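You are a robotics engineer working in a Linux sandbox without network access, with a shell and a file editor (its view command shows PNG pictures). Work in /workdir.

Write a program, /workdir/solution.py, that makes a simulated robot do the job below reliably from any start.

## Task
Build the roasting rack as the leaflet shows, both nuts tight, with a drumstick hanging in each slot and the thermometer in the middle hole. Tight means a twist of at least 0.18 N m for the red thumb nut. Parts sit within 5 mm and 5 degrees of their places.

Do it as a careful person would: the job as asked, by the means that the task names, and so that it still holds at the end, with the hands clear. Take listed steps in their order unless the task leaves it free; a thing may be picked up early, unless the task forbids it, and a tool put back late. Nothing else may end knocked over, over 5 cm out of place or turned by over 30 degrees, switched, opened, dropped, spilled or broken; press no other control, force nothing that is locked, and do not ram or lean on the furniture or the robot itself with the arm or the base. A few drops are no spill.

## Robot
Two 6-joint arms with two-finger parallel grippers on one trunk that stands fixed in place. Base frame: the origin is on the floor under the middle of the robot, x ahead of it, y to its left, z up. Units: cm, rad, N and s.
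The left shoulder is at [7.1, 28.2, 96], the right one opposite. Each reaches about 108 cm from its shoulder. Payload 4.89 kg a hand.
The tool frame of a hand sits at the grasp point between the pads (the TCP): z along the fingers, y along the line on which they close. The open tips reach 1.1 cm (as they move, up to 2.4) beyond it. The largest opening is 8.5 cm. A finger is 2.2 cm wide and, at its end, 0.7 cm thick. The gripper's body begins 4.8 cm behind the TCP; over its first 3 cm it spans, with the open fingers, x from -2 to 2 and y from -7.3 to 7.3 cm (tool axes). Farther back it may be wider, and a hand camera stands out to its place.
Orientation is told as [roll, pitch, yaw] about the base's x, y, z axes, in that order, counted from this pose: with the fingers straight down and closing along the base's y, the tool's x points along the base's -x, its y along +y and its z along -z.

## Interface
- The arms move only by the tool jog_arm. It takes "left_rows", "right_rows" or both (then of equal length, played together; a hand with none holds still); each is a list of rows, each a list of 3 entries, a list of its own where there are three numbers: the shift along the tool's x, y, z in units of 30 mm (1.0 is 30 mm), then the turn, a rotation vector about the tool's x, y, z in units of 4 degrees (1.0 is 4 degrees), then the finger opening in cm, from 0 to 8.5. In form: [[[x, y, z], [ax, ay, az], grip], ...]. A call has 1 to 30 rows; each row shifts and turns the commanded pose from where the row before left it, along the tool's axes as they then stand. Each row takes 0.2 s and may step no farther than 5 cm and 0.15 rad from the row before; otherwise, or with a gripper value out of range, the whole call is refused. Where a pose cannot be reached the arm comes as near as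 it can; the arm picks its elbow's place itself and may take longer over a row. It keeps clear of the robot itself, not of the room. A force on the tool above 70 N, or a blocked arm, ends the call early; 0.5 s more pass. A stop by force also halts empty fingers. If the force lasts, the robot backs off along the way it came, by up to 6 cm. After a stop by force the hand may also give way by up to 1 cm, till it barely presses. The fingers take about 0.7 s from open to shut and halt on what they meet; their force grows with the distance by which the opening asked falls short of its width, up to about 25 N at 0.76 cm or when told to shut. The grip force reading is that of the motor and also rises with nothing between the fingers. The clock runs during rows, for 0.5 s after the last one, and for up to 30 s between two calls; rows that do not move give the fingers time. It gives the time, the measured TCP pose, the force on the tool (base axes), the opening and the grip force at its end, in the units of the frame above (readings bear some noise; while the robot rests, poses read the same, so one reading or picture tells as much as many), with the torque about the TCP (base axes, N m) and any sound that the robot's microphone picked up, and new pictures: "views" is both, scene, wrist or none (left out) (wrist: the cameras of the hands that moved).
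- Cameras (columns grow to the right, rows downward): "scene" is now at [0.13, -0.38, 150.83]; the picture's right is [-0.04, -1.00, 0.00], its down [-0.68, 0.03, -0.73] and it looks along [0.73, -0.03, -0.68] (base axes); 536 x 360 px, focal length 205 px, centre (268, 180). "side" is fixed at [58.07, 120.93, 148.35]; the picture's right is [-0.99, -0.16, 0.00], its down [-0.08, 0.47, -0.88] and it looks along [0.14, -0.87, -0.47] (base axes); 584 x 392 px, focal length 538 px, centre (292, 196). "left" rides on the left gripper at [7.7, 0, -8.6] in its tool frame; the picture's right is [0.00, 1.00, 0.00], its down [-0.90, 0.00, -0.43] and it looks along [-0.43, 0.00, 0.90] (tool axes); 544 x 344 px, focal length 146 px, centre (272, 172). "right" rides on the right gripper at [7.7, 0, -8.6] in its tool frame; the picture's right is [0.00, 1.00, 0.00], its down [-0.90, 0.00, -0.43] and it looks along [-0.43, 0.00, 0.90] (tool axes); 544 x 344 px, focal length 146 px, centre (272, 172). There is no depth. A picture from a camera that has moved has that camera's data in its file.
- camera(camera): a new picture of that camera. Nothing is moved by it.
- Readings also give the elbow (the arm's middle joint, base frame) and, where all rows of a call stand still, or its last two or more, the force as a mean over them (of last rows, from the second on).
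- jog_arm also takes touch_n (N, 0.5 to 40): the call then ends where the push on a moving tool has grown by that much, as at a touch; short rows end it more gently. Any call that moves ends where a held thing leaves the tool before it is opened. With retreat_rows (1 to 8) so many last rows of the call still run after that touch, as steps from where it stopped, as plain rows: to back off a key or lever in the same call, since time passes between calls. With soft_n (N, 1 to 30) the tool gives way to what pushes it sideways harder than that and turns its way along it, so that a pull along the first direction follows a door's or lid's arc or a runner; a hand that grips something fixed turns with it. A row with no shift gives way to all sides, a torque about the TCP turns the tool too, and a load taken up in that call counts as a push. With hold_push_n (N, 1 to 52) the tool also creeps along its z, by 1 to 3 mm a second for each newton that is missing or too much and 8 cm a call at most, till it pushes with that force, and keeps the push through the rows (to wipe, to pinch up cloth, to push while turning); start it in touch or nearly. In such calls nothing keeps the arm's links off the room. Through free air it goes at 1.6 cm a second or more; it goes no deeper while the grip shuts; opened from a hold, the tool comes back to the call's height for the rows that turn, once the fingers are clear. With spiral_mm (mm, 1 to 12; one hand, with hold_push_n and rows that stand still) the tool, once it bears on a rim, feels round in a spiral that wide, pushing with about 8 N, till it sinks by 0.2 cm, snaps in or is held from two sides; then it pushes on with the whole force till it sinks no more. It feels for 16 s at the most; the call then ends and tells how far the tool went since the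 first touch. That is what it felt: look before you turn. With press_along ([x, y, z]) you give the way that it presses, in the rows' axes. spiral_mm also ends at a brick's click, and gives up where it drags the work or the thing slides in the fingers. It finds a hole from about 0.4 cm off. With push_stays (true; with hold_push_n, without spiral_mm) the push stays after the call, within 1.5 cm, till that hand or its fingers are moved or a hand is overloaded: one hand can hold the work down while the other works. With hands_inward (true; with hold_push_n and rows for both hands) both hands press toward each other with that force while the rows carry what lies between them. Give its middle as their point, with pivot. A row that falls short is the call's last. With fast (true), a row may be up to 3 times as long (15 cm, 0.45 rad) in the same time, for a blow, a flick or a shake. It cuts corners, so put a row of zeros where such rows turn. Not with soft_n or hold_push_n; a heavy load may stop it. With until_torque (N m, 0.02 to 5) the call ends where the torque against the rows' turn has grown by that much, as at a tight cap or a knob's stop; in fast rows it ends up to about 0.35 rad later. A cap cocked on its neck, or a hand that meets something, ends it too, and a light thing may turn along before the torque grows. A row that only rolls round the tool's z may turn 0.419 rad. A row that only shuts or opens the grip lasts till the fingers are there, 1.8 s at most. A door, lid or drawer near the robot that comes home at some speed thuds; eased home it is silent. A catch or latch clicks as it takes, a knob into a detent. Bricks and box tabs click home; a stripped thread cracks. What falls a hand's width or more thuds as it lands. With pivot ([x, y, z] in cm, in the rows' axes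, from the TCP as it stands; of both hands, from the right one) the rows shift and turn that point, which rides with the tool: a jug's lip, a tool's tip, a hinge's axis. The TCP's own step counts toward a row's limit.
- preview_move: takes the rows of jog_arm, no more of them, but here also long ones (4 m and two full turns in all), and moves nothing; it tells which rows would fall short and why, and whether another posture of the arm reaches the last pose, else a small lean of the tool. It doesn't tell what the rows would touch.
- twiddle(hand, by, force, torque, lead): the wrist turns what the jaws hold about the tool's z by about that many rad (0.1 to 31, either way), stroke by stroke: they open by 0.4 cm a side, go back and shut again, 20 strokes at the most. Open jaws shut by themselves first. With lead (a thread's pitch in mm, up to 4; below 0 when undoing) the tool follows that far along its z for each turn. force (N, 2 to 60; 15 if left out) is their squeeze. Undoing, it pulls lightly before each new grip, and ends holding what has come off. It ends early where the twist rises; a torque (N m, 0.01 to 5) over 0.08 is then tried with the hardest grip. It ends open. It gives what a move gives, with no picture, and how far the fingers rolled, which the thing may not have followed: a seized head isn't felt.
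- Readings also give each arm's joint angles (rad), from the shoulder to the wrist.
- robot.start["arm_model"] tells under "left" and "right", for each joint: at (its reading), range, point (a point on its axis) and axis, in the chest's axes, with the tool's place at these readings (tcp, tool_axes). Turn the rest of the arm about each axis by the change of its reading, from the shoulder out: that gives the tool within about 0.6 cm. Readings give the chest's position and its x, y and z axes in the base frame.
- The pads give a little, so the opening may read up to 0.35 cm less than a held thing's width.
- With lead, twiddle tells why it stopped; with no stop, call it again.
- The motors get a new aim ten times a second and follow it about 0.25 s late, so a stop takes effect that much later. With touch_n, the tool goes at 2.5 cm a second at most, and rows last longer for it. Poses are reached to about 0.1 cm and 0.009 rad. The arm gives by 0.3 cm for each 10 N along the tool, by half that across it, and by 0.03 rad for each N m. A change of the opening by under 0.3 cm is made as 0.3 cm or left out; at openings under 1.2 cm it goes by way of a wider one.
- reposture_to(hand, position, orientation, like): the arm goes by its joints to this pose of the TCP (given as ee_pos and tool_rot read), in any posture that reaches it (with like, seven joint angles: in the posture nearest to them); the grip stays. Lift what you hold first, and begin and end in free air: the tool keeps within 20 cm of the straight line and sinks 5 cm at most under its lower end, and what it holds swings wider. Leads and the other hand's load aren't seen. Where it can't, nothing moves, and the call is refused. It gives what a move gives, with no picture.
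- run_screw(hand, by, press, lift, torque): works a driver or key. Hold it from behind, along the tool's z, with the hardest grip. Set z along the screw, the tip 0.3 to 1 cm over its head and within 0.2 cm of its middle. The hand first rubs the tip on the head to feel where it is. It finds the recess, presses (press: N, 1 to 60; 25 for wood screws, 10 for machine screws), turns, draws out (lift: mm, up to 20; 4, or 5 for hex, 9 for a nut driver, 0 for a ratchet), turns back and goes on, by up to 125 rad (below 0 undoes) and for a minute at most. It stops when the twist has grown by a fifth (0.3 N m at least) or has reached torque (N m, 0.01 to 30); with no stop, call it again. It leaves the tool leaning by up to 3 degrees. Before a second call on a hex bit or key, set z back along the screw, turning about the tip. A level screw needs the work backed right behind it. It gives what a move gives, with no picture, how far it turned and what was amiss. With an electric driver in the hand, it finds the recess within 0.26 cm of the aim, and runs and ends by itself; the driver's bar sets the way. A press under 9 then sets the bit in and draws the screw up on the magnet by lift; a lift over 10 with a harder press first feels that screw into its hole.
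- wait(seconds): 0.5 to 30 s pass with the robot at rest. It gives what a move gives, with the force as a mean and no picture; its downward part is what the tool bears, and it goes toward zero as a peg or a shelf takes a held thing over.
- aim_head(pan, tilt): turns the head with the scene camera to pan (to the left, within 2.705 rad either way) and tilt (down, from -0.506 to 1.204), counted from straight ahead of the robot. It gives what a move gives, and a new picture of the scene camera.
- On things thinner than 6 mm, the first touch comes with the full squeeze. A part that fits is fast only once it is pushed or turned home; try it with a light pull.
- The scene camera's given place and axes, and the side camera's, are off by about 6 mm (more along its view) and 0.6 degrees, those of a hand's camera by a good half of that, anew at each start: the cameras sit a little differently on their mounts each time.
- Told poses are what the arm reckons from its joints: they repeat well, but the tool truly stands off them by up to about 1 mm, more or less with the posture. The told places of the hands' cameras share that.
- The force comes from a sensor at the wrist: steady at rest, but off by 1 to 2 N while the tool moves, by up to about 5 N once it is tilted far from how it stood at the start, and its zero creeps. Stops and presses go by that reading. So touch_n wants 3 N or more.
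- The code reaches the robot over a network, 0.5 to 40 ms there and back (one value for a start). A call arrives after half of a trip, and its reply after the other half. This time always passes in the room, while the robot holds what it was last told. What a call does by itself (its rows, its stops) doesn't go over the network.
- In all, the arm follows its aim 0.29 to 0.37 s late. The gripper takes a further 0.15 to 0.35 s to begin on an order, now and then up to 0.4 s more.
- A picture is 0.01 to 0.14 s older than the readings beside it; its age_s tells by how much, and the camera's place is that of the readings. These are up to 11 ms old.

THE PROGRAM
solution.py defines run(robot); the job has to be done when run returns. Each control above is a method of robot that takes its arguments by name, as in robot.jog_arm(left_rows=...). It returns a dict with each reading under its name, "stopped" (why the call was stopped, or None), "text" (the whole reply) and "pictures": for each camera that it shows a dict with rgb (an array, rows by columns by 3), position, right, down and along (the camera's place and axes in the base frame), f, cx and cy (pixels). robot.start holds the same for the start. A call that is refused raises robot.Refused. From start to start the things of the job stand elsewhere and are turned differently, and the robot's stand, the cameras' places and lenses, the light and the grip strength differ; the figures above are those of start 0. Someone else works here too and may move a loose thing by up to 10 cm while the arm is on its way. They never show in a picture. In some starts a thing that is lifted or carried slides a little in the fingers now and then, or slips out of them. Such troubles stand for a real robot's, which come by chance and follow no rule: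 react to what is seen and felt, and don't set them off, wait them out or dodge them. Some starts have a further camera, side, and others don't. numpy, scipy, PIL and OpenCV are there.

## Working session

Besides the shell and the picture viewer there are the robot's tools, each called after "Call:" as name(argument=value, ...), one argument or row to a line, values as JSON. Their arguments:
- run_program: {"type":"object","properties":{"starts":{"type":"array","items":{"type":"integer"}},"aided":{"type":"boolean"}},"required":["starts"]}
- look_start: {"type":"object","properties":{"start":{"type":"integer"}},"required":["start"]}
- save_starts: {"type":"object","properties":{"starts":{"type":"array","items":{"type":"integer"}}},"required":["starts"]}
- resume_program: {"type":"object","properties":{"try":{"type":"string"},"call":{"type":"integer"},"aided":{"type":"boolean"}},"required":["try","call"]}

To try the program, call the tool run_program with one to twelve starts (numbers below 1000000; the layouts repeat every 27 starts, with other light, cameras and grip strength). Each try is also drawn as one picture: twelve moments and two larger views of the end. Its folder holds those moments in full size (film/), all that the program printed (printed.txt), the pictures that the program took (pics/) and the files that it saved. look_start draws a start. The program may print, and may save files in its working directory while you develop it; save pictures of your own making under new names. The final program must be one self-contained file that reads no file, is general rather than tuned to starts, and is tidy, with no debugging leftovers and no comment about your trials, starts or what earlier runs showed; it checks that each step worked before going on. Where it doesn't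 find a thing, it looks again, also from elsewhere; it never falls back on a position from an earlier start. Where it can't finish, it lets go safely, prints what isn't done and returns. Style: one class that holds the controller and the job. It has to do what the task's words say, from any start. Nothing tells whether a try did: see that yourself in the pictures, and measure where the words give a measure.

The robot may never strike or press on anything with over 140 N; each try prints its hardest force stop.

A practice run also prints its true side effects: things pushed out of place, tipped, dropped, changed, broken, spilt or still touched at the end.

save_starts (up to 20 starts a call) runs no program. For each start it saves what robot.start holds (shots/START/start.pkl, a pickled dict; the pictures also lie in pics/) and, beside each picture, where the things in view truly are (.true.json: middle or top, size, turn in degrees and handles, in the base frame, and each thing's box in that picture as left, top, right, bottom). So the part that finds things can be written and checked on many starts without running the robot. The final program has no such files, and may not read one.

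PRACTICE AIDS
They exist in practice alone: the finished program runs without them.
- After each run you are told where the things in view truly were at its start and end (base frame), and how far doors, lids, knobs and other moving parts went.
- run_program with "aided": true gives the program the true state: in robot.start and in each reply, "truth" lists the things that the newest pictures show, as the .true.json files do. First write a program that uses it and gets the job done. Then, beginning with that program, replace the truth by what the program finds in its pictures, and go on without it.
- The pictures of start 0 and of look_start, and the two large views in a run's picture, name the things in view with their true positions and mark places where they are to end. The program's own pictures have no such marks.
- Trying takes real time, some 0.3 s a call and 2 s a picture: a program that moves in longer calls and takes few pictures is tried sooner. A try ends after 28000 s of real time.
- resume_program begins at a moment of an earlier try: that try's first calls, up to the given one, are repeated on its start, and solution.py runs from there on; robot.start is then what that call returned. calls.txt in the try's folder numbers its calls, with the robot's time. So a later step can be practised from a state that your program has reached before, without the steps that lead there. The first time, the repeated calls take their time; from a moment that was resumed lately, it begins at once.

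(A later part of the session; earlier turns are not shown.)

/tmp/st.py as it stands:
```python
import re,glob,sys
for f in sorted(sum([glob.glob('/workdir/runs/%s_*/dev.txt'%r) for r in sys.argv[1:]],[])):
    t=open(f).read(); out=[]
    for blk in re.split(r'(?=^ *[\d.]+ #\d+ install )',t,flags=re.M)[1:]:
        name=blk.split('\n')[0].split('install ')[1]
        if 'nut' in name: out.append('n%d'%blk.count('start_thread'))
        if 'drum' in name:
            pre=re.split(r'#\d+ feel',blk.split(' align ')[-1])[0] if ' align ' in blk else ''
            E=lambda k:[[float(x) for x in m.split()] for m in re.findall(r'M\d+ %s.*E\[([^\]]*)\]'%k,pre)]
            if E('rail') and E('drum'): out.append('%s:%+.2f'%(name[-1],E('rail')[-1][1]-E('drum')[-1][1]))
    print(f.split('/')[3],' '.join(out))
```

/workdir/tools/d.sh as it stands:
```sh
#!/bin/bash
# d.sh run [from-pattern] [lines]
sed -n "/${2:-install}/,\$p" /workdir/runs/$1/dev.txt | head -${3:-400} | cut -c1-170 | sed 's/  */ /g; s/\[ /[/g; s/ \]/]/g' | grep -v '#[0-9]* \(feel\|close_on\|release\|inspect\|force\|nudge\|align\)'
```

```bash
cd /workdir; grep -h -E "jaws|STOP|take .* drum" runs/034_start145/dev.txt | cut -c1-110 | sed 's/  */ /g'; cat runs/034_start145/printed.txt | head; ls runs/034_start145; python /tmp/st.py 034
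```

```text
 769.9 #278 take right drumstick 1
 790.8 jaws 4.01 gap 4.08/2.3
 795.2 jaws 3.95 gap 4.08/2.3
 797.4 #297 jog_arm STOP stopped in row 1 (right hand): the held thing left the tool; the commanded pose
 801.5 jaws 3.89 gap 4.01/1.0
 803.6 #302 jog_arm STOP stopped in row 1 (right hand): the held thing left the tool; the commanded pose
 807.4 jaws 3.82 gap 3.88/1.8
 812.2 jaws 3.75 gap 3.88/2.7
 814.4 #311 jog_arm STOP stopped in row 1 (right hand): the held thing left the tool; the commanded pose
 818.7 jaws 3.71 gap 3.77/2.3
 881.5 #359 take right drumstick 3
 903.3 jaws 4.01 gap 4.15/4.4
 967.8 #418 take right drumstick 2
 987.7 jaws 4.01 gap 4.15/4.3
1047.1 #469 take left drumstick 5
1066.5 jaws 4.01 gap 4.08/2.1
1072.9 jaws 3.94 gap 4.01/0.0
1077.4 jaws 3.87 gap 3.94/1.2
1082.7 jaws 3.80 gap 3.84/2.3
1087.1 jaws 3.74 gap 3.84/2.6
1091.4 jaws 3.71 gap 3.84/3.3
1157.5 #553 take left drumstick 6
1175.2 jaws 4.01 gap 4.22/3.3
1232.4 #606 take left drumstick 4
1248.8 jaws 4.01 gap 4.15/4.3
The rack is built.
real 1863 s, robot 1381 s, views 152
calls.txt
dev.txt
film
film.png
log.pkl
pics
printed.txt
solution.py
034_start136 n1 n1 3:-0.14 2:-0.04 1:+0.00 4:+0.01 5:+0.01 6:-0.13
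034_start138 n1 n1 3:+0.00 2:+0.18 1:+0.27 4:+0.05 5:-0.03 6:-0.05
034_start143 n1 n1 3:+0.02 2:+0.11 1:+0.01 4:-0.03 5:+0.06 6:+0.02
034_start144 n1 n1 3:-0.05 2:+0.02 1:-0.08 4:+0.11 5:+0.19 6:+0.08
034_start145 n1 n1 3:-0.11 2:-0.04 1:-0.16 4:+0.09 5:+0.15 6:+0.22
034_start146 n1 n36
034_start156 n1 n6 3:-0.09 2:+0.08 1:+0.04 4:+0.02 5:+0.08 6:+0.00
034_start157 n1 n1 3:-0.04 2:+0.06 1:-0.03 4:+0.09 5:+0.12 6:+0.22
```

```bash
cd /workdir && tools/d.sh 034_start146 'install the left nut' 62
```

```text
 536.0 #230 install the left nut
 537.3 #231 take left nut 1
 542.9 M33 nut 1 sup 0.48 at [69.33 -1.12 76.12] lean 0.1/0 E[0.03 0.08 -0.08] mv 0.13
 544.8 M34 nut 1 sup 0.46 at [69.29 -1.12 76.11] lean 0.1/0 E[-0.01 0.08 -0.09] mv 0.04
 547.8 -> False short [0.06 -0.07 -0.01] p [69.23, -1.06, 77.97] F [0.5, 0.5, 0.8] T [-0.07, 0.03, 0.0] gap 4.35/0.1
 550.6 -> p [69.23, -1.06, 77.99] F [0.4, 0.4, 0.7] T [-0.06, 0.02, 0.01] gap 2.57/29.8
 552.3 #243 jog_arm STOP stopped in row 8 (left hand): the held thing left the tool; the commanded pose is now the measured one
 554.5 !!! the nut 1 slipped out of the fingers
 554.5 #243 find_again nut 1
 585.9 search nut 6.6s 1
 585.9 S35 nut sup 0.39 at [69.36 8.15 76.12] lean 0.0/180 E[-0.04 0.05 -0.08]
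 585.9 F36 fallen nut 18.6s 7
 585.9 nut sup 0.41 at [69.36 8.16 76.22] lean 177.3/180 E[-0.04 0.06 0.02]
 585.9 nut sup 0.41 at [69.36 8.14 76.21] lean 176.8/180 E[-0.04 0.04 0.01]
 585.9 nut sup 0.41 at [69.36 8.16 76.22] lean 177.3/180 E[-0.04 0.06 0.02]
 585.9 #265 identify nut 1
 627.9 -> I37 True nut 1 sup 0.30 at [69.25 8.33 75.91] lean 90.1/180 E[-0.15 0.23 -0.29] axis [0.47 -0.88 -0.]
 627.9 #275 take left nut 1
 660.6 M38 nut 1 sup 0.36 at [68.98 8.94 75.91] lean 90.1/180 E[-0.42 0.84 -0.29] mv 0.66
 662.5 M39 nut 1 sup 0.33 at [68.83 9.17 75.9] lean 90.1/180 E[-0.57 1.07 -0.3] mv 0.28
 665.5 -> True short [0.27 -0.42 -0.58] p [67.75, 11.12, 77.72] F [-3.1, 1.5, 3.2] T [-0.02, -0.22, 0.15] gap 4.43/0.1
 668.8 #286 find_again nut 1
 700.6 search nut 5.2s 1
 700.6 S40 nut sup 0.40 at [69.34 8.14 76.14] lean 0.0/180 E[-0.06 0.04 -0.06]
 700.6 F41 fallen nut 15.4s 6
 700.6 nut sup 0.43 at [69.32 7.97 76.2] lean 101.5/180 E[-0.08 -0.13 -0.]
 700.6 nut sup 0.40 at [69.35 8.14 76.24] lean 178.3/180 E[-0.05 0.04 0.04]
 700.6 nut sup 0.40 at [69.35 8.14 76.24] lean 177.0/180 E[-0.05 0.04 0.04]
 700.6 #308 identify nut 1
 734.7 -> I42 True nut 1 sup 0.33 at [69.34 8.12 75.73] lean 0.2/180 E[-0.06 0.02 -0.47] axis [-0. -0. 1.]
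 734.7 #317 take left nut 1
 741.5 M43 nut 1 sup 0.45 at [69.4 8.1 75.73] lean 0.2/180 E[0. 0. -0.47] mv 0.06
 743.5 M44 nut 1 sup 0.41 at [69.35 8.13 75.73] lean 0.1/180 E[-0.05 0.03 -0.47] mv 0.06
 746.2 -> False short [-0.02 -0.1 -0.] p [69.37, 8.23, 77.58] F [-0.7, 0.3, 1.8] T [-0.01, -0.01, 0.02] gap 4.43/0.2
 749.1 -> p [69.36, 8.17, 77.79] F [-1.6, -0.4, 4.6] T [-0.04, 0.03, 0.0] gap 2.59/29.9
 761.8 S45 rail sup 0.46 at [83.92 -3.87 92.46] lean 0.0/0 E[0.02 0.03 -0.04]
 761.8 M46 nut 1 sup 0.38 at [83.91 14.63 95.77] lean 0.4/180 E[0.01 0.03 -0.43] mv 0.06
 761.8 M46 rail sup 0.47 at [83.88 -3.85 92.51] lean 0.1/0 E[-0.02 0.05 0.01] mv 0.07
 765.6 S47 rail sup 0.46 at [83.92 -3.86 92.46] lean 0.0/0 E[0.02 0.04 -0.04]
 765.6 M48 nut 1 sup 0.32 at [84.11 14.79 94.95] lean 0.3/180 E[0.01 0.09 -0.55] mv 0.08
 765.6 M48 rail sup 0.48 at [83.89 -3.84 92.5] lean 0.2/0 E[-0.01 0.06 0.] mv 0.06
 771.1 #342 start_thread left
 774.6 -> [0. -0.5 0.9]
 778.3 -> True short [0.02 -0.02 -0.32] p [83.96, 14.77, 95.79] F [-0.2, 0.4, 1.4] T [-0.02, -0.04, 0.0] gap 2.59/29.6
 787.9 -> [0.2 -0.3 -0.2]
 793.8 #351 start_thread left
 797.3 -> [-0.1 -0.2 -0.3]
 800.9 -> True short [0.01 0.01 -0.32] p [83.94, 14.87, 95.79] F [-0.1, -0.4, 1.5] T [0.1, -0.05, 0.01] gap 2.59/30.2
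 810.5 -> [-0.1 0.1 -0.1]
```

```bash
cd /workdir && ls && wc -l src/*.py && cat src/e_handling.py
```

```text
__pycache__
dev
dev_collect.py
dev_survey.py
lib.py
pics
rack.py
runs
shots
solution.py
src
start0
tools
v
  195 src/a_geometry.py
   89 src/b_shapes.py
  127 src/c_parts.py
  157 src/d_vision.py
  148 src/e_handling.py
  880 src/f_job.py
 1596 total


def grasp(point, tilt, spin=0, depth=0.0, side=0.0):
    """The tool's pose in a part's axes, with the point so deep and so far aside between the pads."""
    return frame(point, aim(tilt, 0, spin)) @ frame((-side * np.cos(np.radians(spin)), 0, -depth))


def lying(middle, height, pitch=0, step=15):
    """Poses of a part on its side, with the given point of its axis at this height."""
    return [frame(height * Z, turn(Z, a) @ turn(Y, 90 - pitch)) @ frame(-middle * Z) for a in range(0, 360, step)]


# How far a pose may be off before a look, along and about its axes.

FIXED = (0, 0, 0, 0, 0, 0)
LEVEL = (1, 1, 0, 0, 0, 2)
RESTING = (1, 1, 0.03, 0.3, 0.3, 5)
TURNED = (1, 1, 1, 0.3, 0.3, 12)
LOOSE = (1.5, 1.5, 1.5, 12, 12, 12)
STANDING = (0.04, 0.1, 0.02, 0.3, 0.3, 1)
LET_GO = (0.4, 0.4, 0.4, 3, 3, 2)
BUILT = {"socket": (0.3, 0.3, 0.03, 0, 0, 0), "post": (0.12, 0.12, 0, 0.4, 0.4, 0.5),
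         "rail": (0.1, 0.1, 0.05, 0.1, 0.3, 0.3)}
MOUNT = (0.4, 0.4, 0.6, 0.4, 0.4, 0.4)

SEEN = 0.25                         # the least support of a thing that is there
MARGIN, ARM_MARGIN = 2.5, 6.0       # kept on the way, to things and between the arms
PARK = {hand: frame((55, 45 * side, 115), aim()) for hand, side in SIDE.items()}
SOFT_GRIP = 4.01                    # an opening that does not dent a drumstick
TIGHT = 0.28                        # N m, with some to spare over what the nuts need

# How each kind of part is handled:
#   width, opening, release   its width in the jaws, and their opening to take it and to let it go
#   lift, repeat, middle      the lift that frees it, the angle by which it repeats about its z, its middle
#   in_hand                   its play between the pads, in the tool's axes
#   seen, seen_held           its least support where it lies, and in the hand
#   stands, hue               where the board holds it, or else the colour to seek it by
#   grasps, relays            those that serve to fit it, the best first, and those that only serve to move it
#   stowed, fallen, rests     its poses over the board: in the kit, after a fall, and when put aside

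KINDS = {
    "post": Record(
        width=1.4, opening=3.8, release=3.0, lift=7.0, repeat=90, middle=8.8 * Z,
        in_hand=(0.5, 0.1, 0.5, 0.4, 3, 0.4), seen=SEEN, seen_held=SEEN / 2, stands=POST_HOLES, hue=None,
        grasps=[grasp(10.2 * Z, 55)] + [grasp(9.5 * Z, 55, spin, 2.5) for spin in (0, 180)],
        relays=[grasp(z * Z, tilt, 0, 2.1) for z in (2, 5.5, 11, 14.5) for tilt in (70, 110)],
        stowed=[frame()], fallen=lying(8.8, 1.0, step=10), rests=lying(8.8, 0.7, step=90)),
    "rail": Record(
        width=4.24, opening=4.8, release=4.8, lift=3.0, repeat=360, middle=0 * Z,
        in_hand=(0.5, 0.1, 0.5, 0.4, 4, 0.4), seen=SEEN, seen_held=SEEN / 2, stands=[RAIL_REST], hue=None,
        grasps=[grasp((-3.05, y, 1.25), 40, 180) for y in (0, -5.64, 5.64)],
        relays=[], stowed=[frame()], fallen=[frame(2.5 * Z, turn(Z, a)) for a in range(-30, 31, 3)], rests=[]),
    "nut": Record(
        width=2.55, opening=4.4, release=3.8, lift=3.0, repeat=15, middle=0.8 * Z,
        in_hand=(0.2, 0.1, 0.3, 0.4, 1.2, 0.4), seen=0.18, seen_held=0.22, stands=None, hue=(-0.25, 0.25),
        grasps=[grasp(2.65 * Z, 0)],
        relays=[grasp(0.8 * Z, tilt, spin, 2.1, 0.35 * np.sign(90 - tilt))
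                for tilt in (25, 45, 135, 155) for spin in (0, 180)] + [grasp(-0.9 * Z, 180)],
        stowed=[frame()] + lying(0.8, 1.3, step=30),
        fallen=[frame(NUT_HEIGHT * Z, turn(Y, 180))] + lying(0.8, 1.15, 35, step=30),
        rests=[frame(), frame(NUT_HEIGHT * Z, turn(Y, 180))] + lying(0.8, NUT_RADIUS, step=90)),
    "drumstick": Record(
        width=4.2, opening=5.5, release=4.8, lift=4.0, repeat=6, middle=-1.5 * Z,
        in_hand=(0.5, 0.1, 0.5, 0.4, 5, 0.4), seen=SEEN, seen_held=SEEN / 2, stands=None, hue=(0.13, 0.5),
        grasps=[grasp(-2.3 * Z, tilt, 0, 0.9) for tilt in (70, 76, 82)],
        relays=[grasp(-2.3 * Z, tilt, spin, 0.9) for tilt in (95, 115) for spin in (0, 180)],
        stowed=lying(0, 2.5, step=180), fallen=lying(-3, 2.4, -7), rests=lying(-3, 2.15, step=90)),
    "thermometer": Record(
        width=4.16, opening=6.0, release=5.0, lift=8.0, repeat=15, middle=0.65 * Z,
        in_hand=(0.5, 0.1, 0.5, 0.4, 3, 0.4), seen=SEEN, seen_held=SEEN / 2, stands=[PROBE_REST], hue=None,
        grasps=[grasp(0.2 * Z, 35, 0, 2.2, 1.0)],
        relays=[grasp(0.65 * Z, 125, spin, 2.2) for spin in (0, 180)],
        stowed=[frame()], fallen=[frame(DIAL_HEIGHT * Z, turn(Y, 180))] + lying(0, 2.1, 16),
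        rests=lying(0, 2.1, 16, step=90)),
}
KIT = (("rail", 1), ("post", 2), ("thermometer", 1), ("drumstick", 6), ("nut", 2))


def thing(name, kind, pose):
    return Record(name=name, kind=kind, pose=pose, shape=OUTLINES.get(kind), play=FIXED, hinge=frame(),
                  blockers=None, support=0.0, grip=None, seated=False, lost=False, tried=[])


def middle_of(part):
    return at(part.pose, KINDS[part.kind].middle if part.kind in KINDS else 0 * Z)


def fitted(kind, pose, views, play, blockers):
    """A thing of this kind, fitted to the views from this pose on."""
    item = thing(kind, kind, pose)
    item.play, item.blockers, item.hinge = play, blockers, inv(pose) @ frame(middle_of(item))
    fit([item], views)
    return item


def nearest(views, point):
    return sorted(views, key=lambda view: norm(at(view.pose) - point))[:6]


def is_plausible(part, views, solids):
    """Whether a part could be where it seems: clear of other things, and of its own colour."""
    if clearance(np.r_[middle_of(part), 0][None], solids) < 0.3:
        return False
    sunk_in = clearance(as_balls(placed(SOLIDS[part.kind], part.pose)), solids) < -0.7
    if sunk_in and lean(part.pose) > 30 and len(views) > 1:
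        return False
    hue = KINDS[part.kind].hue
    if not hue:
        return True
    points = at(part.pose, SOLIDS[part.kind][0, :3]) + 0.5 * np.vstack([np.eye(3), -np.eye(3)])
    votes = [coloured(view, project(view, points)[0], hue) & ~hidden(at(view.pose), points, solids)
             for view in nearest(views, points[0])]
    tinted, free = np.sum(votes, (0, 2))
    return tinted > 0.4 * free


def toppled_from(pose, spot):
    """A lying post's ends look much alike; its foot is the one nearer to where it stood."""
    reverse = pose @ frame(POST_SHOULDER * Z, turn(Y, 180))
    return min(pose, reverse, key=lambda pose: norm((at(pose) - spot)[:2]))


def variants(kind, poses):
    """All poses that look the same as these, by the part's symmetry."""
    spins = [frame(axes=turn(Z, a)) for a in range(0, 360, KINDS[kind].repeat)]
    return np.array([pose @ spin for pose in poses for spin in spins])


def matched(part, pose):
    """That variant of the pose which is nearest to the part's own."""
    return min(variants(part.kind, [pose]), key=lambda variant: apart(variant, part.pose))


def apart(a, b):
    """A measure of the way between two poses, in cm."""
    return norm(at(a) - at(b)) + 12 * norm(swing(a, b))


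def backed(pose, distance):
    return pose @ frame(-distance * Z)


def straight(hand, start, end, step, angle=0.12):
    """The straight way for this hand, turning the long way round where the wrist's stop demands it."""
    poses = between(start, end, step, angle)
    rolls = posture(hand, np.concatenate([start[None], poses]))[1]
    windings = int(round((rolls[-1] - np.unwrap(rolls)[-1]) / (2 * np.pi)))
    return between(start, end, step, angle, windings) if windings else poses
```

```bash
cd /workdir && cat src/d_vision.py
```

```text
GLOW = 0.5                          # pixels by which a whole outline may seem too wide or too narrow


def project(view, points):
    local = (points - view.pose[:3, 3]) @ view.pose[:3, :3]
    depth = np.maximum(local[..., 2], 0.1)
    return view.centre + view.f * local[..., :2] / depth[..., None], depth


def cast(view, pixels, height):
    """Where the rays through these pixels meet a level plane."""
    flat = (np.asarray(pixels, float) - view.centre) / view.f
    rays = np.concatenate([flat, np.ones_like(flat[..., :1])], -1) @ view.pose[:3, :3].T
    return at(view.pose) + rays * (height - view.pose[2, 3]) / rays[..., 2:]


def read(image, pixels):
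    flat = pixels.reshape(-1, 2).astype(np.float32)
    block = np.pad(flat, ((0, 1024 - len(flat) % 1024), (0, 0))).reshape(-1, 1024, 2)
    values = cv2.remap(image, block, None, cv2.INTER_LINEAR)
    return values.reshape((-1,) + image.shape[2:])[:len(flat)].reshape(pixels.shape[:-1] + image.shape[2:])


def draw(view, shape, pose, blockers=None):
    """The outline of a part as one view has it: places, pixels, outward normals, tints."""
    outline = shape(at(inv(pose), at(view.pose)))
    if blockers is not None:
        outline = outline[~hidden(at(view.pose), at(pose, outline[:, :3]), np.vstack([blockers, view.other_arm]))]
    points = at(pose, outline[:, :3])
    pixels = project(view, points)[0]
    along, outward = (project(view, points + 0.01 * outline[:, k:k + 3] @ pose[:3, :3].T)[0] - pixels
                      for k in (3, 6))
    normals = unit(along[:, ::-1] * (1, -1))
    normals *= np.where(np.sum(normals * outward, 1) < 0, -1, 1)[:, None]
    return points, pixels, normals, outline[:, 9:]


def coloured(view, pixels, hue):
    """Which pixels are in this range of hue (0 is red, 1 yellow), and which show the room at all."""
    colour, free = read(view.rgb, pixels), read(view.free, pixels) > 0.9
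    red, green, blue = np.moveaxis(colour, -1, 0)
    yellow = (green - blue) / np.maximum(red - blue, 0.01)
    return free & (colour @ RED > 0.2 * (red + 0.05)) & (hue[0] < yellow) & (yellow < hue[1]), free


def filling(views, part, hue=(-0.5, 0.4)):
    """The share of a red part's outline that has its colour just inside, and not just outside."""
    agreeing, count = 0, 0
    for view in views:
        _, pixels, normals, tint = draw(view, part.shape, part.pose, part.blockers)
        inside, _ = coloured(view, pixels - 1.5 * normals, hue)
        outside, free = coloured(view, pixels + 1.2 * normals, hue)
        free &= tint[:, 0] > 0
        agreeing, count = agreeing + np.sum(free & inside & ~outside), count + free.sum()
    return agreeing / max(count, 1)


def contrast(slope, tint):
    """The strength of an edge, from the colour's slope along its outward normal."""
    signed = np.maximum(-np.sum(slope * tint, -1), 0)
    return np.where(tint.any(-1), signed, np.sqrt(np.mean(slope ** 2, -1)))


def rate(views, shape, pose, shifts=np.zeros((1, 3)), blur=1.0, blockers=None):
    """How well the outline shows (0 to 1) with the part at each of these shifts."""
    total, count, everything = np.zeros(len(shifts)), np.zeros(len(shifts)), 0
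    for view in views:
        if blur not in view.slopes:
            soft = cv2.GaussianBlur(view.rgb, (0, 0), blur)
            view.slopes[blur] = [cv2.Scharr(soft, -1, *d) * (blur / 32) for d in ((1, 0), (0, 1))]
        points, _, normals, tint = draw(view, shape, pose, blockers)
        if not len(points):
            continue
        everything += len(points)
        nx, ny = normals[:, :1].astype(np.float32), normals[:, 1:].astype(np.float32)
        for first in range(0, len(shifts), 500):
            batch = slice(first, first + 500)
            pixels = project(view, points + shifts[batch, None])[0]
            gx, gy = (read(s, pixels) for s in view.slopes[blur])
            across = contrast(gx * nx + gy * ny, tint.astype(np.float32))
            edge = np.maximum(across - 2.5 * np.sqrt(np.mean((gx * ny - gy * nx) ** 2, -1)) - 0.001, 0)
            free = read(view.free, pixels)
            total[batch] += np.sum(free * edge / (edge + 0.008), 1)
            count[batch] += np.sum(free, 1)
    return total / np.maximum(count, 0.4 * everything + 1)


def edge_offsets(view, pixels, normals, tint, width):
    """For each sample, how far along its normal the likeliest edge lies, and its weight."""
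    steps = np.arange(-2 * width - 1.5, 2 * width + 1.6, 0.5)
    spots = pixels[:, None] + steps[:, None] * normals[:, None]
    along = normals[:, None, ::-1] * (1, -1)
    colour = sum(read(view.rgb, spots + k * along) for k in (-1, 0, 1)) / 3
    strength = contrast(colour[:, 2:] - colour[:, :-2], tint[:, None])
    before, here, after = strength[:, :-2], strength[:, 1:-1], strength[:, 2:]
    bend = np.minimum(before + after - 2 * here, -1e-9)
    place = steps[2:-2] + np.clip(0.25 * (before - after) / bend, -0.25, 0.25)
    firm = np.maximum(here - 0.008, 0)
    weight = ((here >= before) & (here > after)) * firm / (firm + 0.04) * np.exp(-0.5 * (place / width) ** 2)
    best = np.arange(len(pixels)), weight.argmax(1)
    return place[best], weight[best]


def fit(parts, views, widths=(3, 2, 2, 1.4, 1, 1, 0.7, 0.7), mount=None):
    """Moves each part (shape, pose, play) till its outline lies on the edges in the views.

    Play is how far the pose may be off along and about the axes of the part's hinge, in cm
    and degrees. Given a mount's play, the place of the views' camera is fitted as well, and
    its correction returned. Each part gets a support (0 to 1) that tells how well it shows.
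    """
    plays = np.ravel([p.play for p in parts] + [np.zeros(6) if mount is None else mount])
    scale = np.maximum(plays, 1e-5) * np.tile([1, 1, 1] + [np.pi / 180] * 3, len(parts) + 1)
    starts, cameras = [p.pose for p in parts], [v.pose for v in views]
    state = np.zeros(len(scale))
    for width in widths:
        normal, pull = np.diag(scale ** -2), -state / scale ** 2
        for k, part in enumerate(parts):
            found, wanted = 0.0, 0
            for view in views:
                points, pixels, normals, tint = draw(view, part.shape, part.pose, part.blockers)
                depth = project(view, points)[1]
                usable = (read(view.free, pixels) > 0.9) & (depth > 2)
                if usable.sum() < 3:
                    continue
                points, pixels, normals, tint, depth = (a[usable] for a in (points, pixels, normals, tint, depth))
                offset, weight = edge_offsets(view, pixels, normals, tint, width)
                found, wanted = found + weight.sum(), wanted + len(weight)
                lever = np.column_stack([view.f * normals, -np.sum(normals * (pixels - view.centre), 1)])
                slope = lever / depth[:, None] @ view.pose[:3, :3].T
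                rows = np.zeros((len(points), len(scale)))
                for column, pose, sign in ((6 * k, part.pose @ part.hinge, 1), (6 * len(parts), view.pose, -1)):
                    rows[:, column:column + 3] = sign * slope @ pose[:3, :3]
                    rows[:, column + 3:column + 6] = sign * np.cross(points - at(pose), slope) @ pose[:3, :3]
                weight = weight / (1 + weight.sum() / 20) / (0.4 * max(width, 1)) ** 2
                weighted = weight[:, None] * (rows - weight @ rows / (weight.sum() + GLOW ** -2))
                normal += weighted.T @ rows
                pull += weighted.T @ offset
            part.support = found / max(wanted, 12)
        state += np.linalg.solve(normal, pull)
        for k, part in enumerate(parts):
            part.pose = starts[k] @ part.hinge @ twist(state[6 * k:6 * k + 6]) @ inv(part.hinge)
        for view, camera in zip(views, cameras):
            view.pose = camera @ twist(state[-6:])
    return twist(state[-6:])


def mask_fingers(view, tool, gap):
    inner, tip = gap / 2 - 0.1, finger_reach(gap) + 0.1
    finger = np.array([(1.1, inner, tip), (1.1, inner + 1, tip), (1.1, inner + 1.5, tip - 0.8),
                       (1.1, inner + 1.6, tip - 3.5), (1.1, inner + 3.3, tip - 4.1), (1.1, inner + 3.7, tip - 5),
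                       (1.1, 7.7, -7.5), (1.1, 0, -7.5), (1.1, 0, -4.8), (1.1, 0.6 * inner - 0.2, -4.8),
                       (-1.1, inner, tip - 4), (-1.1, inner, tip)])
    for side in (-1, 1):
        corners = project(view, at(tool, finger * (1, side, 1)))[0]
        cv2.fillPoly(view.free, [np.round(corners).astype(np.int32)], 0)
```

```bash
cd /workdir && sed -n 1,330p src/f_job.py
```

```text
class RackBuilder:
    """The controller of both arms, and the job.

    A step that goes wrong raises RuntimeError and is tried anew; LookupError, where no way on is found, ends the job.
    """

    def __init__(self, robot):
        self.robot = robot
        self.reading = robot.start
        self.opening = {hand: 8.5 for hand in SIDE}
        self.mount = {hand: frame() for hand in SIDE}
        self.held = {hand: None for hand in SIDE}
        self.hop = 0.13 * X
        self.things, self.survey = [], []
        self.pan, self.board = thing("pan", "pan", frame()), None

    # Readings and plain moves

    def call(self, control, **arguments):
        """Runs a control of the robot and tells why it was stopped, if it was."""
        try:
            self.reading = getattr(self.robot, control)(**arguments)
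        except self.robot.Refused as refusal:
            raise RuntimeError(f"{control} was refused: {refusal}") from refusal
        for hand, part in self.held.items():
            if part:
                part.pose = self.tool(hand) @ part.grip
        return self.reading["stopped"]

    def tool(self, hand):
        axes = Rotation.from_euler("xyz", self.reading[hand + "_tool_rot"]).as_matrix() @ DOWNWARD
        return frame(self.reading[hand + "_ee_pos"], axes)

    def gap(self, hand):
        return self.reading[hand + "_finger_gap"]

    def jog(self, hand, poses, **options):
        """Runs the tool through the poses; tells whether something stopped it."""
        for first in range(0, len(poses), 30):
            way = [self.tool(hand), *poses[first:first + 30]]
            if norm(at(way[1]) - at(way[0])) > 4.9 or norm(swing(way[0], way[1])) > 0.148:
                return True
            rows = [[(at(inv(a), at(b)) / 3).tolist(), (np.degrees(swing(a, b)) / 4).tolist(), self.opening[hand]]
                    for a, b in zip(way, way[1:])]
            stopped = self.call("jog_arm", **{hand + "_rows": rows}, **options)
            self.check_hold(hand)
            if stopped:
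                return True
        return False

    def move(self, hand, goal, step=1.0, within=0.6):
        """A straight move through free air."""
        for _ in range(4):
            stopped = self.jog(hand, straight(hand, self.tool(hand), goal, step))
            miss = apart(self.tool(hand), goal)
            if miss < within:
                return
            if stopped and norm(self.reading[hand + "_wrist_force"]) > 15:
                break
        if miss > 1.0:
            raise RuntimeError(f"the {hand} arm was held up")

    def feel(self, hand, goal, force, step=0.3):
        """A straight move that ends at a touch; tells whether there was one."""
        return self.jog(hand, between(self.tool(hand), goal, step, 0.05), touch_n=force)

    def set_jaws(self, hand, opening):
        self.opening[hand] = float(np.clip(opening, 0, 8.5))
        if self.jog(hand, [self.tool(hand)]):
            self.jog(hand, [self.tool(hand)])
        for _ in range(4):
            before = self.gap(hand)
            self.call("wait", seconds=0.5)
            if abs(self.gap(hand) - before) < 0.05:
                return

    def force(self, hand):
        """The force on the tool, once it has settled."""
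        for seconds in (1.5, 1.0):
            self.call("wait", seconds=seconds)
        return np.array(self.reading[hand + "_wrist_force"])

    def is_empty(self, hand):
        return self.gap(hand) < 0.3 or self.reading[hand + "_grasp_force"] < 0.6

    def check_hold(self, hand):
        part = self.held[hand]
        if part and self.is_empty(hand):
            self.held[hand], part.grip, part.lost = None, None, True
            raise RuntimeError(f"the {part.name} slipped out of the fingers")

    # Keeping clear

    def solids(self, *but):
        return np.vstack([box((0, 0, 0))] + [placed(SOLIDS[t.kind], t.pose) for t in self.things
                                             if t not in but and not t.lost])

    def arm_solids(self, hand):
        pose = self.tool(hand)[None]
        return as_solids(np.vstack([carried(hand_balls(self.gap(hand)), pose)[0], posture(hand, pose)[2][0]]))

    def room(self, hand, poses, gap, *but, load=None, other_arm=True):
        """For each pose of the tool, the least clearance of arm and load; -9 where it is out of reach."""
        spare, roll, arm = posture(hand, poses)
        room = np.full(len(poses), -9.0)
        able = (spare > 0.1) & (np.abs(roll) < ROLL_LIMIT)
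        if able.any():
            balls = hand_balls(gap)
            if load:
                balls = np.vstack([balls, as_balls(placed(SOLIDS[load.kind], load.grip))])
            balls = np.concatenate([carried(balls, poses[able]), arm[able]], 1)
            room[able] = clearance(balls, self.solids(load, *but))
            if other_arm:
                between_arms = clearance(balls, self.arm_solids(OTHER[hand])) - ARM_MARGIN + MARGIN
                room[able] = np.minimum(room[able], between_arms)
        return room

    def route(self, hand, goal, margin=MARGIN):
        """Poses that lead to the goal by clear, straight legs, or None."""
        ends, gap, load = np.array([self.tool(hand), goal]), self.opening[hand], self.held[hand]
        at_ends = self.room(hand, ends, gap, load=load)
        if at_ends[1] < -0.4:
            return None
        stops = [shifted(end, shift) for end in ends
                 for shift in ((0, 0, 5), (0, 0, 12), (0, 0, 22), (-7, 0, 1), (-14, 0, 4), (-10, 0, 14), (-20, 0, 20))]
        stops += [backed(end, 9) for end in ends] + [PARK[hand]]
        stops += [frame((x, y * SIDE[hand], 112), aim(25)) for x, y in ((60, 15), (72, 35))]
        stops = np.concatenate([ends, np.array(stops)[self.room(hand, np.array(stops), gap, load=load) > 1]])

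        def is_clear(a, b):
            poses = straight(hand, stops[a], stops[b], 2.0)
            needed = [min(room - 0.3, 0.6 * room) + 0.05 * margin * np.array([apart(pose, end) for pose in poses])
                      for room, end in zip(at_ends, ends)]
            return np.all(self.room(hand, poses, gap, load=load) >= np.minimum(margin, np.minimum(*needed)))

        lengths = np.array([[8 + apart(a, b) for b in stops] for a in stops])
        cleared = set()
        while True:
            before = dijkstra(lengths, indices=0, return_predecessors=True)[1]
            if before[1] < 0:
                return None
            path = [1]
            while path[0]:
                path.insert(0, before[path[0]])
            for leg in zip(path, path[1:]):
                if leg not in cleared and not is_clear(*leg):
                    lengths[leg] = np.inf
                    break
                cleared.add(leg)
            else:
                return stops[path[1:]]

    def go(self, hand, goal, within=0.6):
        """Takes the tool to the goal round all that is known; the other arm makes way if it has to."""
        other = OTHER[hand]
        legs = self.route(hand, goal)
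        if legs is None and not self.held[other] and apart(self.tool(other), PARK[other]) > 3:
            self.follow(other, self.route(other, PARK[other], 1.5), 1.0)
            legs = self.route(hand, goal)
        self.follow(hand, self.route(hand, goal, 0.8) if legs is None else legs, within)

    def follow(self, hand, legs, within):
        if legs is None:
            raise RuntimeError(f"the {hand} arm has no clear way")
        for count, leg in enumerate(legs, 1):
            for _ in range(3 if self.holds_post(hand) else 0):
                if not self.jog(hand, straight(hand, self.tool(hand), leg, 1.0), touch_n=5):
                    break
                if self.make_up_slide(hand):
                    raise RuntimeError("the post slid down in the fingers and touched something")
            self.move(hand, leg, 2.0 if self.held[hand] else 3.5, within if count == len(legs) else 1.0)

    def park(self, hand):
        if apart(self.tool(hand), PARK[hand]) > 3:
            self.go(hand, PARK[hand], 1.0)

    # Looking

    def look(self, camera):
        self.call("wait", seconds=0.5)
        picture = self.robot.camera(camera=camera)["pictures"][camera]
        axes = Rotation.from_matrix(np.column_stack([picture[k] for k in ("right", "down", "along")])).as_matrix()
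        view = Record(rgb=cv2.GaussianBlur(picture["rgb"].astype(np.float32) / 255, (0, 0), 0.6), slopes={},
                      f=picture["f"], centre=np.array([picture["cx"], picture["cy"]]) - 0.5,
                      pose=frame(picture["position"], axes) @ self.mount.get(camera, frame()),
                      free=np.zeros(picture["rgb"].shape[:2], np.float32),
                      other_arm=np.vstack([self.arm_solids(hand) for hand in SIDE if hand != camera]))
        view.free[3:-3, 3:-3] = 1
        if camera in SIDE:
            mask_fingers(view, self.tool(camera), self.gap(camera))
        return view

    def look_from(self, hand, poses):
        """Views from those of the poses that the hand can get to."""
        views = []
        for pose in poses:
            if self.room(hand, pose[None], self.opening[hand], other_arm=False)[0] > MARGIN:
                self.go(hand, pose, 1.0)
                views.append(self.look(hand))
        return views

    def measure(self, views, *wanted, least=SEEN):
        """Fits things, each given with its play, to the views; tells whether all of them show."""
        for item, play in wanted:
            item.play, item.blockers = play, self.solids(item)
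            if item.grip is not None:
                item.hinge = inv(item.grip)
            else:
                item.hinge = inv(item.pose) @ frame(middle_of(item))
        before = [item.pose for item, _ in wanted]
        fit([item for item, _ in wanted], views)
        for (item, _), pose in zip(wanted, before):
            if item.support < least:
                item.pose = pose
        for hand, part in self.held.items():
            if part:
                part.grip = inv(self.tool(hand)) @ part.pose
        return all(item.support >= least for item, _ in wanted)

    def search(self, kind, views, poses, spots, *but, play=RESTING, span=3.0, count=1, earlier=()):
        """The best showing things of a kind that lie as one of the poses does, near one of the spots.

        What showed in the earlier views as well does not count.
        """
        step = min(span / 7, 0.4)
        shifts = grid((-span, span, step), (-span, span, step), 0)
        shape, blockers, hits, tried, found = OUTLINES[kind], self.solids(*but), [], [], []
        for spot, pose in itertools.product(spots, poses):
            now, then = (rate(nearest(some, spot), shape, shifted(pose, spot), shifts, blockers=blockers)
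                         for some in (views, earlier))
            best = (now - then).argmax()
            hits.append((now[best] - then[best], shifted(pose, spot + shifts[best])))
        for _, pose in sorted(hits, key=lambda hit: -hit[0]):
            if len(tried) < 6 + 3 * count and all(apart(pose, other) > 3 for other in tried):
                if kind not in KINDS or is_plausible(thing(kind, kind, pose), views, blockers):
                    item = fitted(kind, pose, nearest(views, at(pose)), play, blockers)
                    item.support -= rate(nearest(earlier, at(pose)), shape, item.pose, blockers=blockers)[0]
                    tried.append(pose)
                    found.append(item)
        chosen = []
        for item in sorted(found, key=lambda item: -item.support):
            taken = any(norm(middle_of(item) - middle_of(other)) < (12 if kind == "tray" else 2.4) for other in chosen)
            if item.support >= SEEN and not taken and len(chosen) < count:
                item.name = f"{kind} {len(chosen) + 1}" if count > 1 else kind
                chosen.append(item)
        return chosen

    def surfaces(self):
        """Spots, in the board's axes, all over what a part may lie on: board, table and fitted rail."""
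        on_table = grid((-BOARD[0] - 3, BOARD[0] + 6, 6), (-BOARD[1] - 10, BOARD[1] + 10, 6), -BOARD_THICKNESS)
        spots = [grid((-15, 15, 6), (-42, 42, 6), 0), on_table[(np.abs(on_table[:, :2]) > BOARD).any(1)]]
        spots += [at(inv(self.board.pose) @ rail.pose, grid(0, (-18, 18, 6), 0))
                  for rail in self.parts("rail") if rail.seated]
        return np.vstack(spots)

    def search_board(self, kind, views, poses, spots=None, **options):
        """A search at the given spots of the board, or all over and around it."""
        spots = at(self.board.pose, self.surfaces() if spots is None else spots)
        spots = spots[np.min([norm(spots - at(view.pose), axis=1) for view in views], 0) < 48]
        if kind in KINDS and KINDS[kind].hue:
            points = spots[:, None] + grid((-3, 3, 1), (-3, 3, 1), (0, 2, 1))
            votes = sum(coloured(view, project(view, points)[0], KINDS[kind].hue)[0].astype(int) for view in views)
            spots = spots[votes.max(1, initial=0) >= min(len(views), 2)]
        poses = [frame(axes=self.board.pose[:3, :3]) @ pose for pose in poses]
        return self.search(kind, views, poses, spots, **options)

    def search_fallen(self, kind, views):
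        """Parts that may lie on anything: single views give hints, and all of them tell height and slope."""
        how, found = KINDS[kind], []
        earlier = [] if how.hue else self.survey
        for view in views:
            alike = sorted(earlier, key=lambda other: apart(other.pose, view.pose))[:1]
            for hint in self.search_board(kind, [view], how.fallen, count=2, earlier=alike):
                middle = middle_of(hint)
                sight = (at(view.pose) - middle) / (at(view.pose) - middle)[2]
                poses = [frame(axes=turn(np.cross(sight, hint.pose[:3, 2]), slope)) @ shifted(hint.pose, -middle)
                         for slope in range(-24, 25, 8)]
                spots = middle + np.arange(-1.5, 5, 0.75)[:, None] * sight
                found += self.search(kind, views, poses, spots, play=LOOSE, span=1.5, earlier=earlier)
        return found

    # Taking stock

    def locate_pan(self, views, spots, yaws, step):
        """Searches for the pan round the spots, in height as well; tells whether it shows."""
        shifts, hits = step * grid((-4, 4, 1), (-4, 4, 1), (-7, 7, 1.4)), []
        for spot, yaw in itertools.product(spots, yaws):
            pose = frame(spot, turn(Z, yaw) @ self.pan.pose[:3, :3])
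            rates = rate(views, pan_outline, pose, shifts, 2.0)
            hits.append((rates.max(), shifted(pose, shifts[rates.argmax()])))
        pans = [thing("pan", "pan", pose) for _, pose in sorted(hits, key=lambda hit: -hit[0])[:4]]
        for pan in pans:
            pan.play = (3, 3, 3, 0, 0, 8)
            fit([pan], views, (4, 4, 3, 3, 2, 2, 1.4, 1.4))
        best = max(pans, key=lambda pan: pan.support)
        if best.support > 0.3:
            self.pan = best
        return best.support > 0.3

    def find_pan(self):
        views = []
        for ahead, inward, tilt in ((0, 0, 0), (12, 15, 15), (0, 15, 35)):
            for hand, side in SIDE.items():
                self.move(hand, frame(at(PARK[hand]) + (ahead, -side * inward, 0), aim(tilt)), 3.5, 1.0)
            views += [self.look(camera) for camera in ("left", "right", "scene")]
            if self.locate_pan(views, grid((66, 105, 13), (-26, 26, 13), 80), (-8, 0, 8), 1.5):
                return
        raise LookupError("the pan was not found")

    def overview(self, hand, back=0.0):
        """Views of one half of the board from above, with the camera turned all ways."""
        side = SIDE[hand]
        spots = ((-14, 34, 24, 20, 0), (-3, 45, 21, 5, 0), (-2, 30, 21, 0, 0), (-8, 24, 21, 0, -90),
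                 (-10, 8, 21, 0, 0), (-8, 14, 21, 0, 90), (0, 20, 22, 30, 150))
        views = self.look_from(hand, [frame(at(self.pan.pose, (x - back, side * y, z)), aim(tilt, 0, side * spin))
                                      for x, y, z, tilt, spin in spots])
        self.park(hand)
        return views

    def calibrate(self, hand, views):
        """Fits the place of a hand's camera, and the pan's, to views of the pan; tells whether they agree."""
        if not self.locate_pan(views, [at(self.pan.pose)], (-2, 0, 2), 0.7):
            return False
        self.pan.play, mount = (1, 1, 1, 0, 0, 2), frame()
        for self.pan.shape in (pan_outline, sockets_outline):
            mount = mount @ fit([self.pan], views, (4, 4, 3, 3, 2, 2, 1.4, 1, 1, 0.7, 0.7), MOUNT)
        if self.pan.support < 0.45 or apart(mount, frame()) > 1.7:
            return False
```

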